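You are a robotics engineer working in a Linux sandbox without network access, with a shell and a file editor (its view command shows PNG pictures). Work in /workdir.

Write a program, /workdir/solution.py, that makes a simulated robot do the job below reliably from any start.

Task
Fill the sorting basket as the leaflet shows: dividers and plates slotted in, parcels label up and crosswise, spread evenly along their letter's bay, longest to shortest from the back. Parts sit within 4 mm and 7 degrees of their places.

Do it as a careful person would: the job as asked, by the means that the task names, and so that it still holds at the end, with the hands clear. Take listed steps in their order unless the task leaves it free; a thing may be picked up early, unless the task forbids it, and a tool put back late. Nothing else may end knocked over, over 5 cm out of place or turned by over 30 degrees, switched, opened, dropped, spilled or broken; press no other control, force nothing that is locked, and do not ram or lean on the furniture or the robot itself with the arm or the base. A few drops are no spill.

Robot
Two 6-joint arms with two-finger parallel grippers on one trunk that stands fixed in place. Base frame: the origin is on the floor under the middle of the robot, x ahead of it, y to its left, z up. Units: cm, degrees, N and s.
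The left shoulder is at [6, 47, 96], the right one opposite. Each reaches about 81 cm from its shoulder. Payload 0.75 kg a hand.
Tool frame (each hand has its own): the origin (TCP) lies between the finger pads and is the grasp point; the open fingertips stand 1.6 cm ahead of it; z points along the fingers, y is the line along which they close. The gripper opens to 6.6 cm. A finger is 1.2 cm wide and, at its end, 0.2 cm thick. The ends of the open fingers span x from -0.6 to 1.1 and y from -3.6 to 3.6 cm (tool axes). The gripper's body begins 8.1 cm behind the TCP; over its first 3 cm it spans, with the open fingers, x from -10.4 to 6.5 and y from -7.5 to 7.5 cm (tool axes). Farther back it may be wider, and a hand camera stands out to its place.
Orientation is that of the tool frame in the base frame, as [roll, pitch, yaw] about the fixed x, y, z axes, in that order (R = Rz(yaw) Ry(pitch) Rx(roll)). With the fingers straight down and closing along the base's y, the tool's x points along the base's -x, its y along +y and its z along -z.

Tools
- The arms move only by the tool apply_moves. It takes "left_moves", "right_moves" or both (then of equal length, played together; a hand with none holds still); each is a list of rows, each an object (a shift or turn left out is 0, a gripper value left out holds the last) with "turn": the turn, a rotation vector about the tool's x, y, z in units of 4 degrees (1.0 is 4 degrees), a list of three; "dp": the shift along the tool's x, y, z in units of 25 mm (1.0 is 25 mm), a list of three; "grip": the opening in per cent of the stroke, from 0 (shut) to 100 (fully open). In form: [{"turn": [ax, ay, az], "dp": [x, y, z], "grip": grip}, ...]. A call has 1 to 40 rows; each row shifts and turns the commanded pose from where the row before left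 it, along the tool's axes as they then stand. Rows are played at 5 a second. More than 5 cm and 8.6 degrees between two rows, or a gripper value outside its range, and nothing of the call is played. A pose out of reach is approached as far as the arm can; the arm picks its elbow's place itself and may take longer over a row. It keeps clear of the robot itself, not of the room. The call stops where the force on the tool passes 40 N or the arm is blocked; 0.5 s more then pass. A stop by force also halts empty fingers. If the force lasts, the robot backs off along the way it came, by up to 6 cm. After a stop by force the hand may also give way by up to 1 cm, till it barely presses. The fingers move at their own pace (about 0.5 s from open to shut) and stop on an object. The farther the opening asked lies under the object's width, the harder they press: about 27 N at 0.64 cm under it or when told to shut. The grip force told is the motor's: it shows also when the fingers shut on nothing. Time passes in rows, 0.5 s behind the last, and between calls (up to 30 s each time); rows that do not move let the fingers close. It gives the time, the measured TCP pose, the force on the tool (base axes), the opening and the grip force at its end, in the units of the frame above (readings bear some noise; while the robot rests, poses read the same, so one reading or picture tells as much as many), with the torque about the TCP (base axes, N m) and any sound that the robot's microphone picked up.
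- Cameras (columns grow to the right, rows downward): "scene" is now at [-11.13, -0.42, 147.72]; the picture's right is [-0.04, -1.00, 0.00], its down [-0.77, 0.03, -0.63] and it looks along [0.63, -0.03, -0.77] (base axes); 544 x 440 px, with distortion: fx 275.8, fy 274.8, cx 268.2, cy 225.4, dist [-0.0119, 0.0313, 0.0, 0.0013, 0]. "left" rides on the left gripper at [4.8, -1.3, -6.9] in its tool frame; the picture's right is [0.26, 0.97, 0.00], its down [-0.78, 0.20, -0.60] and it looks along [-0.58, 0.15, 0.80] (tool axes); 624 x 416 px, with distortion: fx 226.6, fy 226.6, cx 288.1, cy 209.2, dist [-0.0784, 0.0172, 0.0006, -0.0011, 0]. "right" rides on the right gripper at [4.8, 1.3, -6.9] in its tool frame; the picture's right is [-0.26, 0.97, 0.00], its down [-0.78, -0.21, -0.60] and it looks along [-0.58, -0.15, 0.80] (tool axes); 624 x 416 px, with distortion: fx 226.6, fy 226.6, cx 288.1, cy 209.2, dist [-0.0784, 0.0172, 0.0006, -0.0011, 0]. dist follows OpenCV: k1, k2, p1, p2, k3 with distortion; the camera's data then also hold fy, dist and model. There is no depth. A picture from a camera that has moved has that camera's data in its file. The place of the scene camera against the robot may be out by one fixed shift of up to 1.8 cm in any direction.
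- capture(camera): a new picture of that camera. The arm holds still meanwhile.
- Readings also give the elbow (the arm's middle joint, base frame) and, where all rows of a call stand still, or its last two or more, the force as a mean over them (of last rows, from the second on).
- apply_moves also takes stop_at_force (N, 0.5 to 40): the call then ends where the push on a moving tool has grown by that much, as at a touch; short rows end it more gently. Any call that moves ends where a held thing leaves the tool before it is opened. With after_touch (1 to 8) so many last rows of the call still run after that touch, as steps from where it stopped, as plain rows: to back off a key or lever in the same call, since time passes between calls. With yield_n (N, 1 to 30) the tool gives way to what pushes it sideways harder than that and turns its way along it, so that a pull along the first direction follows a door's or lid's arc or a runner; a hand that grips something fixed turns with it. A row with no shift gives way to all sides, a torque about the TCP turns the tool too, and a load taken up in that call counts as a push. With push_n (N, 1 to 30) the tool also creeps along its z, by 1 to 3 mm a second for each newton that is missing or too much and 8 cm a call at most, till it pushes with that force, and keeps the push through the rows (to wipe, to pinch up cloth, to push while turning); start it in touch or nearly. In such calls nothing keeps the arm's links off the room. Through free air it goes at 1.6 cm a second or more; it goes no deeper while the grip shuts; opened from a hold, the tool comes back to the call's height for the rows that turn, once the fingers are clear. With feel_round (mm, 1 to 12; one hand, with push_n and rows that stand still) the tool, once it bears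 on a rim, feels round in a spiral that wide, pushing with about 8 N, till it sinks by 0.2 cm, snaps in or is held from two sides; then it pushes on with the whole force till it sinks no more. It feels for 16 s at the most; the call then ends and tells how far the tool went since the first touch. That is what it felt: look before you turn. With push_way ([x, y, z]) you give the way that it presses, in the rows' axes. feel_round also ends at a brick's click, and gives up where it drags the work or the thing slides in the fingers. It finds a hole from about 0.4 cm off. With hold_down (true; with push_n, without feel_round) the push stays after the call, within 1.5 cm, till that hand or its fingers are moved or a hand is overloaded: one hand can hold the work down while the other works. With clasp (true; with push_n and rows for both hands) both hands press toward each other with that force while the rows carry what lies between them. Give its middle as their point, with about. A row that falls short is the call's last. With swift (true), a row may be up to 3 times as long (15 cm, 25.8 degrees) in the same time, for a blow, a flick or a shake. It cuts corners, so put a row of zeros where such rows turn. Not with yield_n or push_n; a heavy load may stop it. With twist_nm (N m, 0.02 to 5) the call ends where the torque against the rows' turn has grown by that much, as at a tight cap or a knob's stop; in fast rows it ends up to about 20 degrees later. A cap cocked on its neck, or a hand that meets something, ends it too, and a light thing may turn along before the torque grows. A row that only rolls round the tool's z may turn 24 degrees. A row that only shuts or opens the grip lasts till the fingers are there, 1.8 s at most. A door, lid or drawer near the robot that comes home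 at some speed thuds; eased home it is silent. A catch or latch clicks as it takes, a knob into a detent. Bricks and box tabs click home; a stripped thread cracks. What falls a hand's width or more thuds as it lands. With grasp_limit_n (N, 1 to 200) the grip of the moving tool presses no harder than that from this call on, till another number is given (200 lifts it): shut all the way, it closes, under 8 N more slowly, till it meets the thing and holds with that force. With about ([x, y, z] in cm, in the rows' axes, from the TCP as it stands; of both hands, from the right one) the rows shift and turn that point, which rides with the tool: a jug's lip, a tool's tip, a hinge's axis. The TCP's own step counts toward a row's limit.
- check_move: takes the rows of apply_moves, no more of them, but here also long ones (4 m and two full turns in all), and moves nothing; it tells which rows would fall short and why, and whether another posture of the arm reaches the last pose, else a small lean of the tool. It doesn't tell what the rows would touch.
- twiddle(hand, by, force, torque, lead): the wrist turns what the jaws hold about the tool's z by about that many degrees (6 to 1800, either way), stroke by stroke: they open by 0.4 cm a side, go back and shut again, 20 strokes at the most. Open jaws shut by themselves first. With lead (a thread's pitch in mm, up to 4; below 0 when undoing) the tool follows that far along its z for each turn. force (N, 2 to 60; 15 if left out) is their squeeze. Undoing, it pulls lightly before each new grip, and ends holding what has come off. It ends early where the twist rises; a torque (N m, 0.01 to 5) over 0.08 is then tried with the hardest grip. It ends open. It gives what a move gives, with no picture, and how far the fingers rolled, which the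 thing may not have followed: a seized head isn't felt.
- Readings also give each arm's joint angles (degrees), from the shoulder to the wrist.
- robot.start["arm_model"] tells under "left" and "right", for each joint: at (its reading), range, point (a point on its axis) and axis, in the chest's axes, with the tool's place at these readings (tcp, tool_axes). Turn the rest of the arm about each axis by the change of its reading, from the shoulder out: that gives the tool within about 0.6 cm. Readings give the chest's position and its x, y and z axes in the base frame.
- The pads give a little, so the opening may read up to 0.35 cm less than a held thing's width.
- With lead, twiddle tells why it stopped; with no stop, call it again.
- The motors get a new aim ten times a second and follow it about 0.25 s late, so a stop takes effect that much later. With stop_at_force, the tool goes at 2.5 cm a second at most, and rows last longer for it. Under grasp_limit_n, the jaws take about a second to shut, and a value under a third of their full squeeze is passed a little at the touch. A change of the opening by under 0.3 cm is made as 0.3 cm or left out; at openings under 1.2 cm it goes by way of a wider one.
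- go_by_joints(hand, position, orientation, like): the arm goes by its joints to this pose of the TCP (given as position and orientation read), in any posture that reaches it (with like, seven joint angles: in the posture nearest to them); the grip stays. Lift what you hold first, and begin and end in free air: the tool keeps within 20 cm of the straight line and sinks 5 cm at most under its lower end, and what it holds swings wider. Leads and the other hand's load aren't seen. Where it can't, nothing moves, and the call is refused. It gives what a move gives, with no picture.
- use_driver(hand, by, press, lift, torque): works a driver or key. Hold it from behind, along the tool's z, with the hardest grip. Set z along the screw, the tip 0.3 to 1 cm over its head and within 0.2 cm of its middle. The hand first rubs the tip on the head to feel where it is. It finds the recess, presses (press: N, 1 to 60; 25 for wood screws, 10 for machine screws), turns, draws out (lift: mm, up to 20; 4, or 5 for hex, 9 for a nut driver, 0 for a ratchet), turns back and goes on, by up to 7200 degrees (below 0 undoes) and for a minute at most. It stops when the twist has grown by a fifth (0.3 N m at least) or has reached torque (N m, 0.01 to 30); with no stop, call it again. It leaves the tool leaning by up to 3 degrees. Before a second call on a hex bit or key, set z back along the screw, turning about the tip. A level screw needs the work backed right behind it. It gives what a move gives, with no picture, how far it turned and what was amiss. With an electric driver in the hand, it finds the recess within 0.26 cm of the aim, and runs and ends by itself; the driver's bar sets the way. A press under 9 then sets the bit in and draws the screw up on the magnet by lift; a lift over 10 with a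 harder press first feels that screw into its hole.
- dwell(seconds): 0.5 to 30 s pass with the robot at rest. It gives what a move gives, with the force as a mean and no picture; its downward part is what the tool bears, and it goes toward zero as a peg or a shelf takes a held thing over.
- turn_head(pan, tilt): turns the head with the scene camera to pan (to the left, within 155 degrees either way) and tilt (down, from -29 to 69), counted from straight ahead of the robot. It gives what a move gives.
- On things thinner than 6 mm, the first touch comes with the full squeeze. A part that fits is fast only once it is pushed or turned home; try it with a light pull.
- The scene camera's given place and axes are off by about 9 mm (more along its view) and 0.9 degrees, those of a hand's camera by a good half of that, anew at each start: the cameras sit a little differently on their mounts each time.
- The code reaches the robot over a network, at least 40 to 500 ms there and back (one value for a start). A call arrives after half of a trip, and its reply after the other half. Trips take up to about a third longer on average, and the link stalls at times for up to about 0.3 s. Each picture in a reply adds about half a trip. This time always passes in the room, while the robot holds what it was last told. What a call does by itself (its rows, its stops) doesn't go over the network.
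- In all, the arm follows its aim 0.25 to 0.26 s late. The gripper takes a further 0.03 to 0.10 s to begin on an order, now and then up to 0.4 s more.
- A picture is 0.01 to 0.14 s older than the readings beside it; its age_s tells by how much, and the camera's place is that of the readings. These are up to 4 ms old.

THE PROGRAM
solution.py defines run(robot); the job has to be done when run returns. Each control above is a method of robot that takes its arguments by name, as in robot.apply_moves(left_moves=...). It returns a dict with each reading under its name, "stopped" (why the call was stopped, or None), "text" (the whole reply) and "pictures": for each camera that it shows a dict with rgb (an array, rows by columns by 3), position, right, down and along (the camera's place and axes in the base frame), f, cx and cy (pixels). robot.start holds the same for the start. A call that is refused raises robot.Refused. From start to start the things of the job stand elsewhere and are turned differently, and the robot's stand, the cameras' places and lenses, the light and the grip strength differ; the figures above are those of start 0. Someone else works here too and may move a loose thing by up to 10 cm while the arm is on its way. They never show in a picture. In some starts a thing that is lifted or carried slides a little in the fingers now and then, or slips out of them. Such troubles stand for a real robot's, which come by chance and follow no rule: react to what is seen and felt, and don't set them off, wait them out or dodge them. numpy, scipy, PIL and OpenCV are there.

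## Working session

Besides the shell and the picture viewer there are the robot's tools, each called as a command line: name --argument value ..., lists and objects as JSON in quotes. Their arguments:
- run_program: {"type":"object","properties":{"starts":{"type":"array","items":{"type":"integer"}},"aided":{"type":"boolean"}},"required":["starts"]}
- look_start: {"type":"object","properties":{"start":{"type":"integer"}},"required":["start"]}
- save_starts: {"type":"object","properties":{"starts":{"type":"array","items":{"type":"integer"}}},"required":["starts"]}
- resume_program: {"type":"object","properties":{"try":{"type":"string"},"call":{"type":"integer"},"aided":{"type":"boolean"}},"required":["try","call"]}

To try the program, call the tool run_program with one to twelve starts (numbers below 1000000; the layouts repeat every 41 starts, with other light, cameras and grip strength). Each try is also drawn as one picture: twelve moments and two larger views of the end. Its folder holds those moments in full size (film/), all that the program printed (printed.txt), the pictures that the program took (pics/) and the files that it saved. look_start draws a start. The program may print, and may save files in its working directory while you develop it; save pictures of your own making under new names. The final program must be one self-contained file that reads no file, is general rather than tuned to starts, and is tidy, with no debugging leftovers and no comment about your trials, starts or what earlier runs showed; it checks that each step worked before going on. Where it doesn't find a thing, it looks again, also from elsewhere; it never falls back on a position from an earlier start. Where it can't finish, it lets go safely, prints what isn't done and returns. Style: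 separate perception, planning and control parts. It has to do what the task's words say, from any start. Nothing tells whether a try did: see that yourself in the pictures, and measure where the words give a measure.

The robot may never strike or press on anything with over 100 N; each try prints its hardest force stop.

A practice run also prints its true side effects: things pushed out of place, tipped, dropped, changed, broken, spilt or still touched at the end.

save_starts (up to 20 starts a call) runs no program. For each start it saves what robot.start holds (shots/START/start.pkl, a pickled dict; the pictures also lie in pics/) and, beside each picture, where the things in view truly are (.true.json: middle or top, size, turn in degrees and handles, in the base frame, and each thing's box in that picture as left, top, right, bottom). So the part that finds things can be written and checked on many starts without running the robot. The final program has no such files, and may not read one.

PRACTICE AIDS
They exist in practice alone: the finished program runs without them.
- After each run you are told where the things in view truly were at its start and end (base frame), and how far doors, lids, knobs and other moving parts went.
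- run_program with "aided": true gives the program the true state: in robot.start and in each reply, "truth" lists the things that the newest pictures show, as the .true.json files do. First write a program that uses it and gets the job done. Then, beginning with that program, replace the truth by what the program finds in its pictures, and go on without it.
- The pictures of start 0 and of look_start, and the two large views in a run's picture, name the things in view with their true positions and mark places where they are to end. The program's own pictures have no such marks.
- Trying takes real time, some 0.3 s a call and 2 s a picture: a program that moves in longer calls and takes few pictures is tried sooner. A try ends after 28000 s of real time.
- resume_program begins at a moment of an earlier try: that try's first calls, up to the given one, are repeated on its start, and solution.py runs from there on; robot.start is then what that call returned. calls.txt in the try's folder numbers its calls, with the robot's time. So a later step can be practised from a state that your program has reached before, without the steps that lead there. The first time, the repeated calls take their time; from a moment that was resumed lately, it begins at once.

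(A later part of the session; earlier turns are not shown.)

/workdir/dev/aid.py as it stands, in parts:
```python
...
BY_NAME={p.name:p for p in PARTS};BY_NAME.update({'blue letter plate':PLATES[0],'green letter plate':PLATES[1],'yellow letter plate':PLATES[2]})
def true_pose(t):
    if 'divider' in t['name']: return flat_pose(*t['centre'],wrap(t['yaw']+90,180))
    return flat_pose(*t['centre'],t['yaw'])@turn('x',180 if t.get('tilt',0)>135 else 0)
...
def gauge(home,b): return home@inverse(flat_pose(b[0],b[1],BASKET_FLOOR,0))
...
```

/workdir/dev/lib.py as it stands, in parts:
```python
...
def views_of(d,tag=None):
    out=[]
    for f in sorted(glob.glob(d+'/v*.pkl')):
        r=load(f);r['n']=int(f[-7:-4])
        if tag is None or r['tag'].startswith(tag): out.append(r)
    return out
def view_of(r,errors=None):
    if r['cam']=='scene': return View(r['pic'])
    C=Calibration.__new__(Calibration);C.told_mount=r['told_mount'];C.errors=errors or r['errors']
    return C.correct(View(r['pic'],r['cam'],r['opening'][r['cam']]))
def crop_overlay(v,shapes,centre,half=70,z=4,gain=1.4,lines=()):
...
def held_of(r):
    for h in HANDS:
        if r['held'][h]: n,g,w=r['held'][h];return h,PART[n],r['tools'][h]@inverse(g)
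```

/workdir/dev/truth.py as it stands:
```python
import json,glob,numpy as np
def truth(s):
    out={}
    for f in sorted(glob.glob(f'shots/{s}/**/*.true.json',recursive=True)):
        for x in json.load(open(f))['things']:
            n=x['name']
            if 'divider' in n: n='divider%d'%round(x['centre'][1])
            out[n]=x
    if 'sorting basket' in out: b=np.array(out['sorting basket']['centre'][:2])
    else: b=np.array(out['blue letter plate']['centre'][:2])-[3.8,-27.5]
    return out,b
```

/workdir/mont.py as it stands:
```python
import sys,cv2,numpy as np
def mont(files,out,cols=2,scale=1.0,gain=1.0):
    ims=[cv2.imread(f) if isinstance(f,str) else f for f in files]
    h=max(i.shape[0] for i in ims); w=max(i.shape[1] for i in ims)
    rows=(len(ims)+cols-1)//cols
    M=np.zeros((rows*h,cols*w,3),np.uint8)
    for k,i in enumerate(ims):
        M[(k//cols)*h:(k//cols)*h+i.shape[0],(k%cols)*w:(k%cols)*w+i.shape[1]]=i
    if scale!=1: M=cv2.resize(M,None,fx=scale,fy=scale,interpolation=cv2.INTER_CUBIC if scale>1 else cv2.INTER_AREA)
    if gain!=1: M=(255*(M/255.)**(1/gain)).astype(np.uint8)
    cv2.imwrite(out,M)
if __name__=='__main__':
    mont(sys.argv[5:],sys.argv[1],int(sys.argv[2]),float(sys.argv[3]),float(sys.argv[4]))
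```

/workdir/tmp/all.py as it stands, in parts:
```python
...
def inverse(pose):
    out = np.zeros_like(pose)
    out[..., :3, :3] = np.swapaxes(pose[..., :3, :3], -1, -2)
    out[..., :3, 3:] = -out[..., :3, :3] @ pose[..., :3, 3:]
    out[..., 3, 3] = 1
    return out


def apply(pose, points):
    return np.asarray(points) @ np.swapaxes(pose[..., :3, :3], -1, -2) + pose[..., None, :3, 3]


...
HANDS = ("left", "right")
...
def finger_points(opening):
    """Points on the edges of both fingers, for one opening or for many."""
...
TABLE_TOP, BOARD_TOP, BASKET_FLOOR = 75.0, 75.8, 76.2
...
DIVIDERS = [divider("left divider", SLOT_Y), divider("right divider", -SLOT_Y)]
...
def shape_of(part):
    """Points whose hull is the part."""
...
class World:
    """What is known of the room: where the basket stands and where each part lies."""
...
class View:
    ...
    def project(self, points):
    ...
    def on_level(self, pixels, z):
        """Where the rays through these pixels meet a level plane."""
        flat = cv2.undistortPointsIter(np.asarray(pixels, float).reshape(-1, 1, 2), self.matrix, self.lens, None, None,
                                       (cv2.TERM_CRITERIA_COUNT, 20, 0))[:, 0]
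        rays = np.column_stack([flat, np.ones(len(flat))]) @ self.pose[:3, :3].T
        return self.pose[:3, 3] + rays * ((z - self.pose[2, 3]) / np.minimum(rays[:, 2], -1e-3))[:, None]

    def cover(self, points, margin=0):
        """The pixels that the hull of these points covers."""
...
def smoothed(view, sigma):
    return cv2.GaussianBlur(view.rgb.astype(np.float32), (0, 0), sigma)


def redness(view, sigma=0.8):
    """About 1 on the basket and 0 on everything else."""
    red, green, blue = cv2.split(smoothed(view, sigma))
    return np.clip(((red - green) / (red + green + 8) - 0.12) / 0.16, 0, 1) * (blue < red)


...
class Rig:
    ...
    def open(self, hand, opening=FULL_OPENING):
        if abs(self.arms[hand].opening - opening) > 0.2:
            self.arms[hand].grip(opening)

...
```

View /workdir/tmp/m.png

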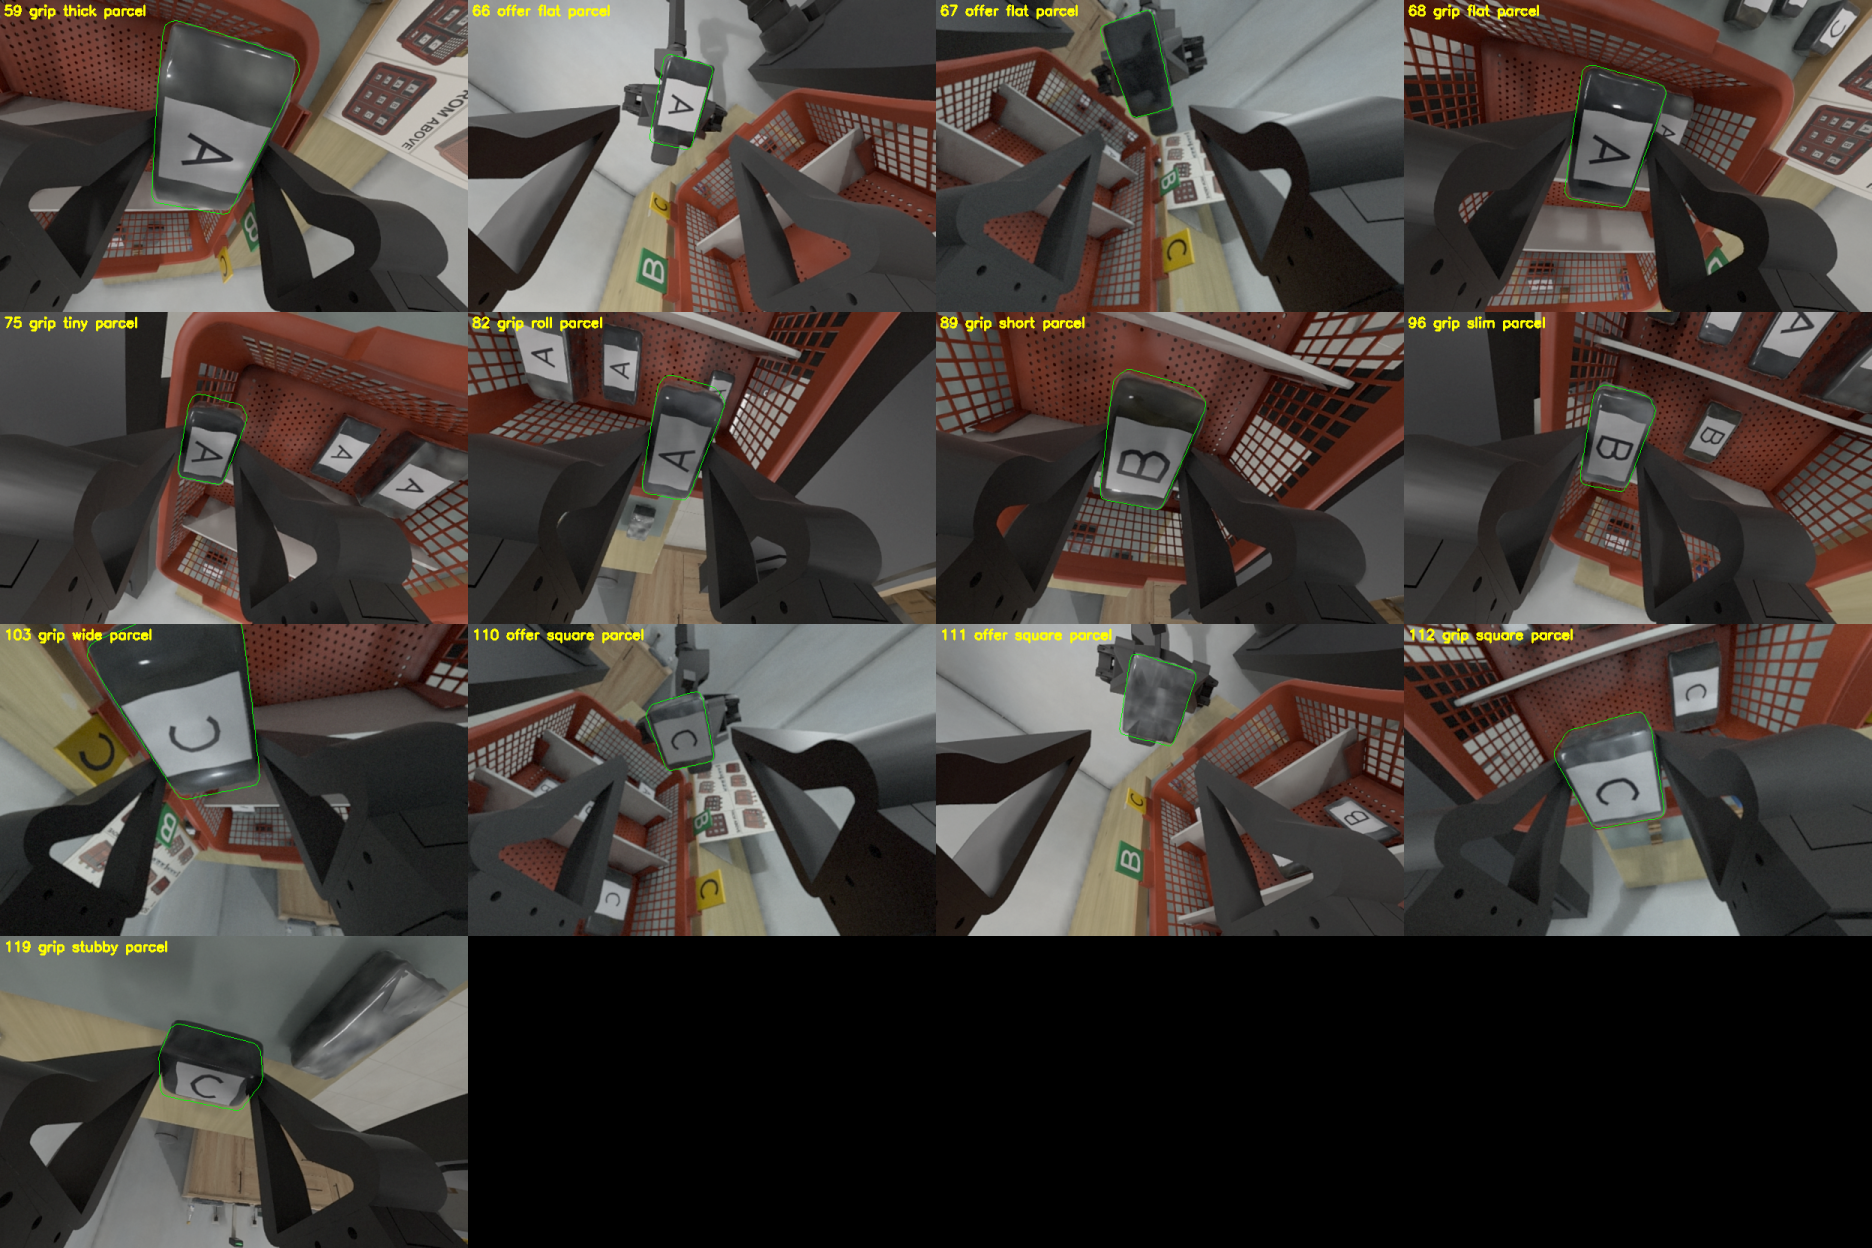

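```bash
cd /workdir && cat > tmp/d.py <<'E'
exec(open('/workdir/dev/lib.py').read())
ims=[]
for d in ['runs/014_start0','runs/014_start4','runs/014_start9','runs/014_start12']:
    V=views_of(d,'survey')
    for h in HANDS:
        W=[r for r in V if r['cam']==h];r=W[-1];v=view_of(r)
        print(d,h,r['errors'][h],v.opening)
        # brightest composite of all views
        v.rgb=np.max([x['pic']['rgb'] for x in views_of(d) if x['cam']==h and x.get('opening',{h:0})[h]>6.4],axis=0)
        for f in np.split(finger_points(v.opening),2):
            tip=apply(v.tool,f[f[:,2]>1.5]).mean(0)
            ims.append(crop_overlay(v,[],tip,half=35,z=5,lines=[(apply(v.tool,f),(0,255,0))]))
mont(ims,'tmp/m.png',4,1)
E
python3 tmp/d.py
```

```text
runs/014_start0 left [-1.25  0.44 -0.68  4.5  -2.56  3.03 -0.16  0.12 -0.78 -0.24 -0.2  -0.37] 6.59
runs/014_start0 right [-1.6  -0.3   0.55  2.2  -1.36 -0.54  0.01  0.06  0.9   0.06 -0.29 -0.26] 6.59
runs/014_start4 left [-0.52  0.08  0.03 -0.86  1.4   3.49  0.25 -0.25  1.17 -0.04  0.19 -0.15] 6.6
runs/014_start4 right [ 1.24  0.31 -0.4  -1.01 -2.17 -2.09  0.14  0.35 -0.23 -0.46  0.06 -0.13] 6.6
runs/014_start9 left [ 0.09  0.04  0.18  0.8   0.43  0.    0.54  0.31 -0.05  0.05 -0.32 -0.3 ] 6.6
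runs/014_start9 right [ 0.29  0.43 -0.55 -1.89  3.46 -1.42  0.47  0.62 -0.48  0.28  0.06 -0.12] 6.6
runs/014_start12 left [-1.27 -0.25  0.14  2.88  0.47 -2.54 -0.3   0.08 -0.88 -0.28 -0.1   0.16] 6.6
runs/014_start12 right [-1.78 -0.38  0.42  3.95 -0.42 -1.99  0.58 -0.33  0.79  0.6  -0.27 -0.41] 6.6
```

View /workdir/tmp/m.png

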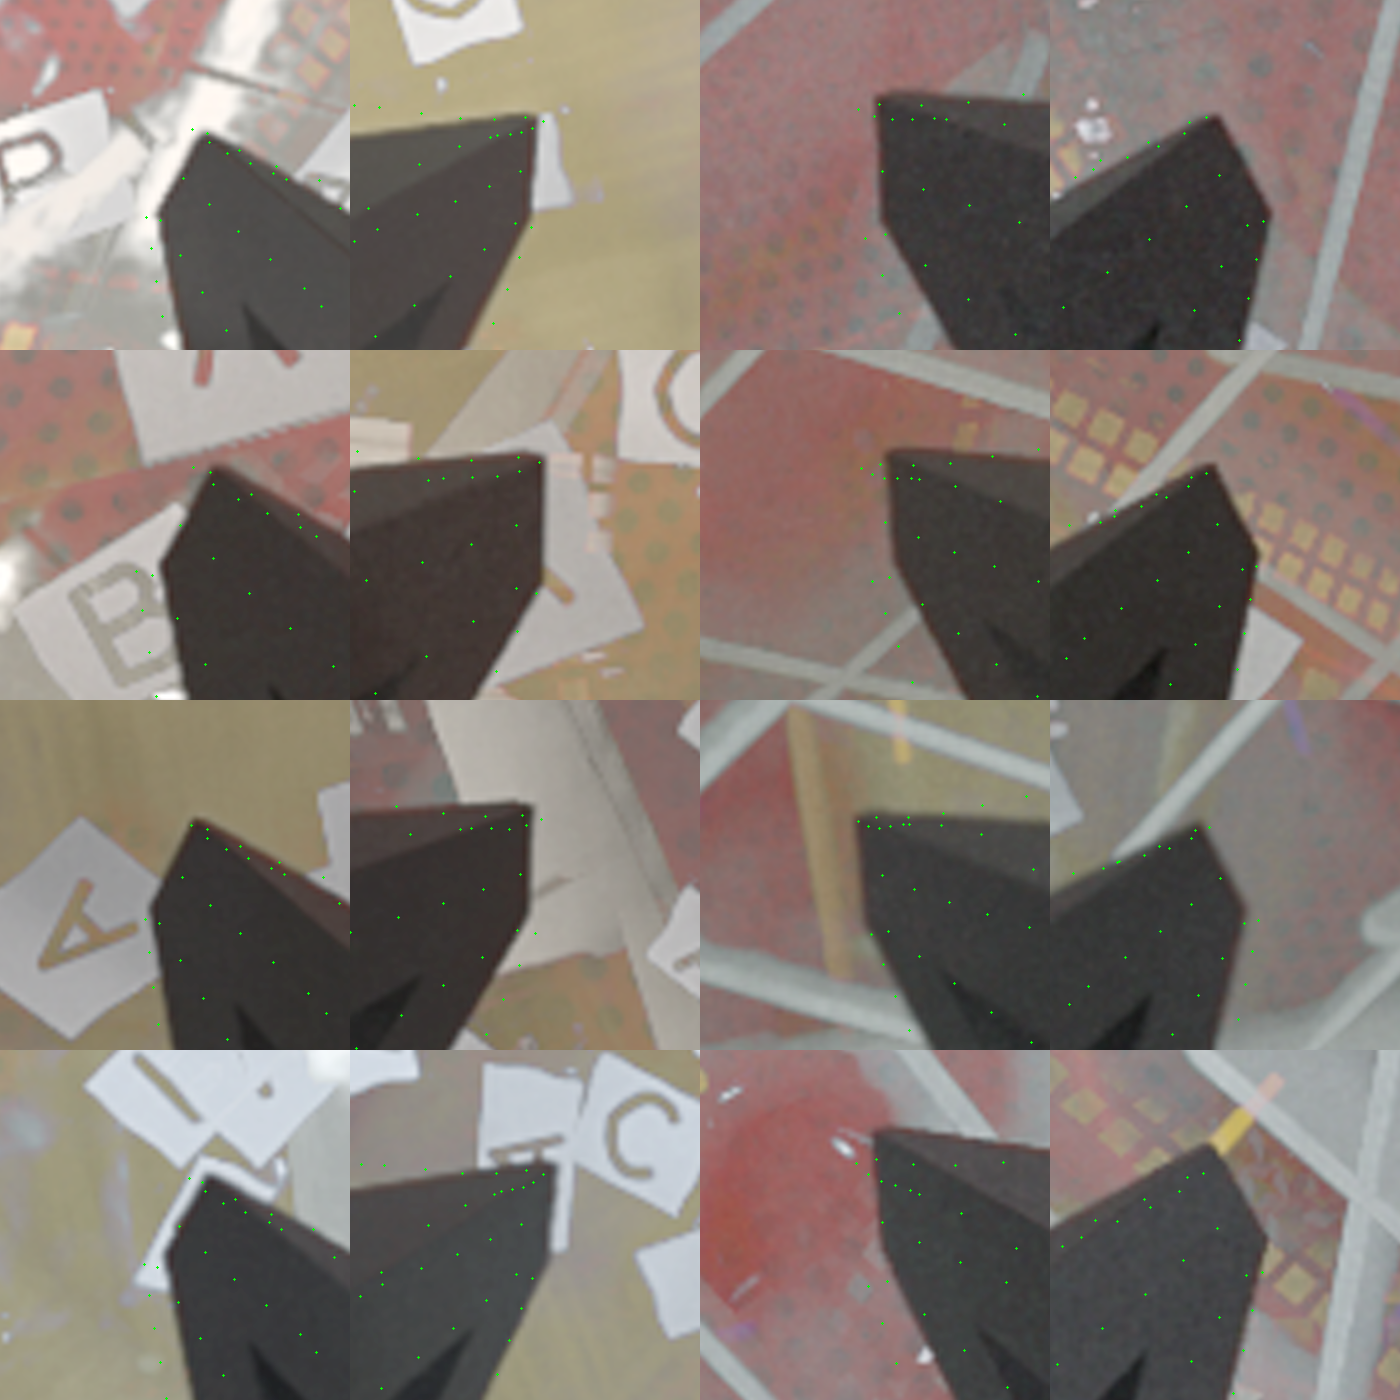

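```bash
cd /workdir
cat > tmp/e.py <<'E'
exec(open('/workdir/dev/lib.py').read())
ims=[]
for d in ['runs/014_start0','runs/014_start4','runs/014_start9','runs/014_start12']:
    V=views_of(d,'survey')
    for r in (V[0],V[6]):
        v=view_of(r);f=np.log(smoothed(v,1.3)+4);R,G,B=cv2.split(f)
        g=G-(R+B)/2;y=(R-B)
        w=World(r['home']);px=np.moveaxis(np.indices(g.shape)[::-1],0,-1).reshape(-1,2)
        pl=v.on_level(px,BOARD_TOP);loc=apply(inverse(w.board),pl).reshape(g.shape+(3,))
        m=(abs(loc[...,0])<18)&(abs(loc[...,1])<43)&(abs(loc[...,1])>22)&(v.free>0)&(redness(v)<.3)
        g0,y0=np.median(g[m]),np.median(y[m])
        out='%s %s board g %.3f y %.3f I %.0f'%(d[-7:],r['cam'][0],g0,y0,np.median(v.rgb[m]))
        G_=gauge(r['home'],truth(int(d.split('start')[1]))[1])
        for t in r['truth']:
            if t['name'] in ('long parcel','square parcel','flat parcel') or 'divider' in t['name']:
                p=BY_NAME.get(t['name'],DIVIDERS[0]);mm=(v.cover(apply(G_@true_pose(t),shape_of(p)*.7))>0)&(v.free>0)
                if mm.sum()>50: out+=' | %s g %.3f±%.3f y %.3f I %.0f'%(t['name'][:4],np.median(g[mm])-g0,g[mm].std(),np.median(y[mm])-y0,np.median(v.rgb[mm]))
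        print(out)
        ims.append(np.clip(np.dstack([128-(y-y0)*500,128+(g-g0)*1500,128+(y-y0)*500]),0,255).astype(np.uint8))
mont(ims,'tmp/m.png',4,0.75)
E
python3 tmp/e.py
```

```text
_start0 l board g 0.061 y -0.037 I 88 | long g -0.035±0.004 y 0.034 I 85 | squa g -0.056±0.005 y -0.019 I 66
_start0 r board g 0.064 y -0.121 I 65 | bask g -0.041±0.007 y 0.082 I 80 | bask g -0.032±0.009 y 0.070 I 63 | flat g -0.059±0.013 y -0.037 I 38
_start4 l board g 0.060 y 0.027 I 68 | long g -0.036±0.005 y 0.035 I 71 | squa g -0.057±0.006 y -0.018 I 57
_start4 r board g 0.065 y -0.014 I 67 | bask g -0.027±0.005 y 0.090 I 83 | bask g -0.023±0.007 y 0.075 I 60 | flat g -0.049±0.009 y -0.030 I 37
_start9 l board g 0.058 y -0.040 I 58 | long g -0.038±0.004 y 0.038 I 61 | squa g -0.057±0.005 y -0.016 I 49
_start9 r board g 0.073 y -0.114 I 68 | bask g -0.031±0.004 y 0.082 I 130 | bask g -0.029±0.006 y 0.075 I 110 | flat g -0.052±0.010 y -0.044 I 37
start12 l board g 0.063 y -0.149 I 84 | long g -0.037±0.003 y 0.044 I 96 | squa g -0.056±0.003 y -0.012 I 72
start12 r board g 0.055 y -0.125 I 77 | bask g -0.035±0.003 y 0.062 I 135 | bask g -0.031±0.006 y 0.056 I 113 | flat g -0.046±0.008 y -0.029 I 40
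```

View /workdir/tmp/m.png

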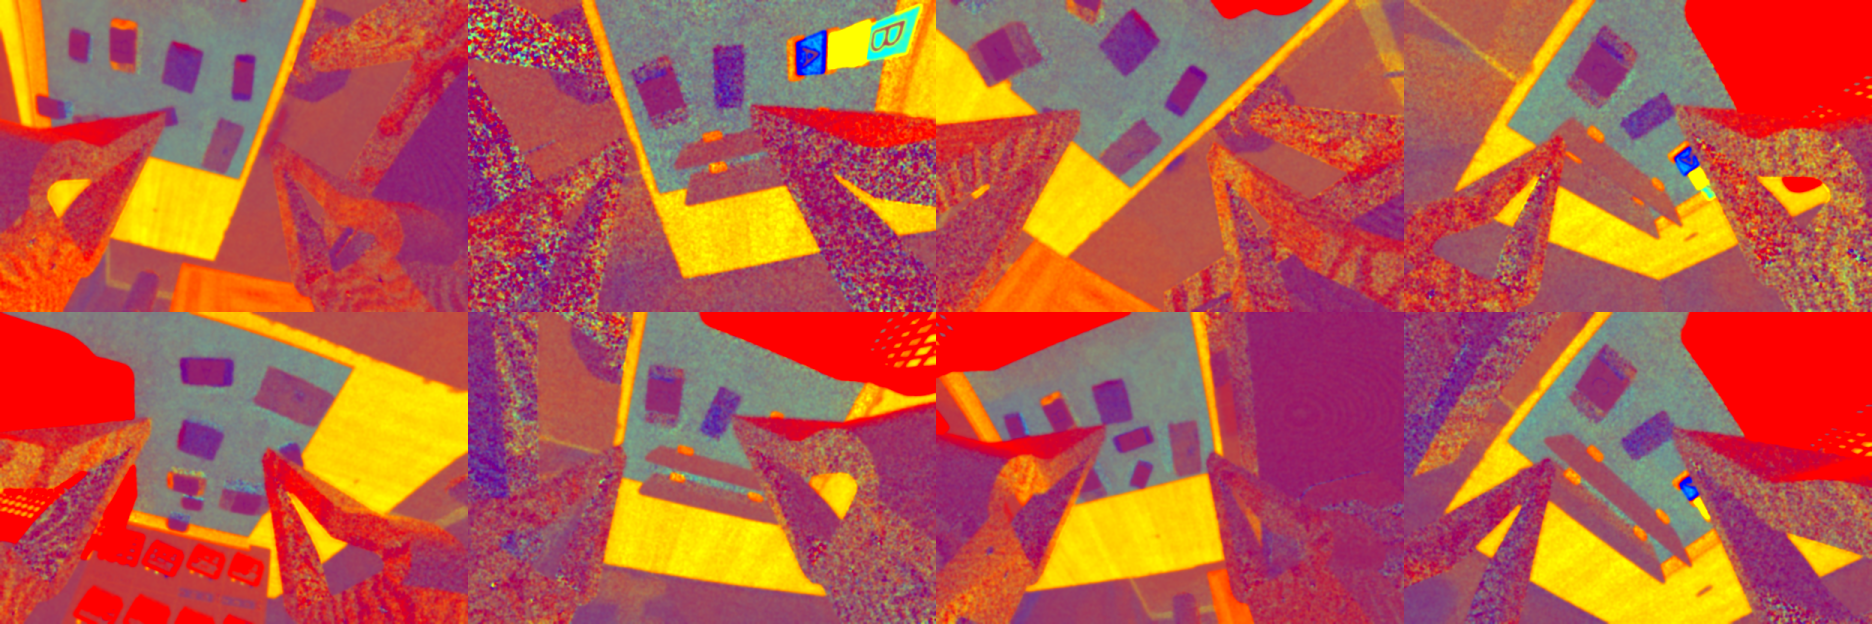

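```bash
cd /workdir && cat > tmp/f.py <<'E'
exec(open('/workdir/dev/lib.py').read())
V={r['n']:r for r in views_of('runs/015_start9')}
def rect(v,pose,z,half=(3,3),res=0.0125):
    x,y=np.meshgrid(np.arange(-half[0],half[0],res),np.arange(half[1],-half[1],-res))
    p=v.project(apply(pose,np.stack([x,y,0*x+z],-1).reshape(-1,3))).reshape(x.shape+(2,)).astype(np.float32)
    return cv2.remap(v.rgb[...,::-1].copy(),p[...,0],p[...,1],cv2.INTER_CUBIC)
ims=[]
for n in (59,68,75,82,89,96,103,112):
    r=V[n];v=view_of(r);h,p,P=held_of(r);im=rect(v,P,p.size[2]/2);im=(255*(im/255.)**(1/1.5)).astype(np.uint8)
    for k in range(0,481,40):
        for j in range(0,481,40): cv2.circle(im,(k,j),1 if k!=240 or j!=240 else 3,(0,255,0),-1)
    ims.append(im)
mont(ims,'tmp/m.png',4,1)
E
python3 tmp/f.py
```

```text
(no output)
```

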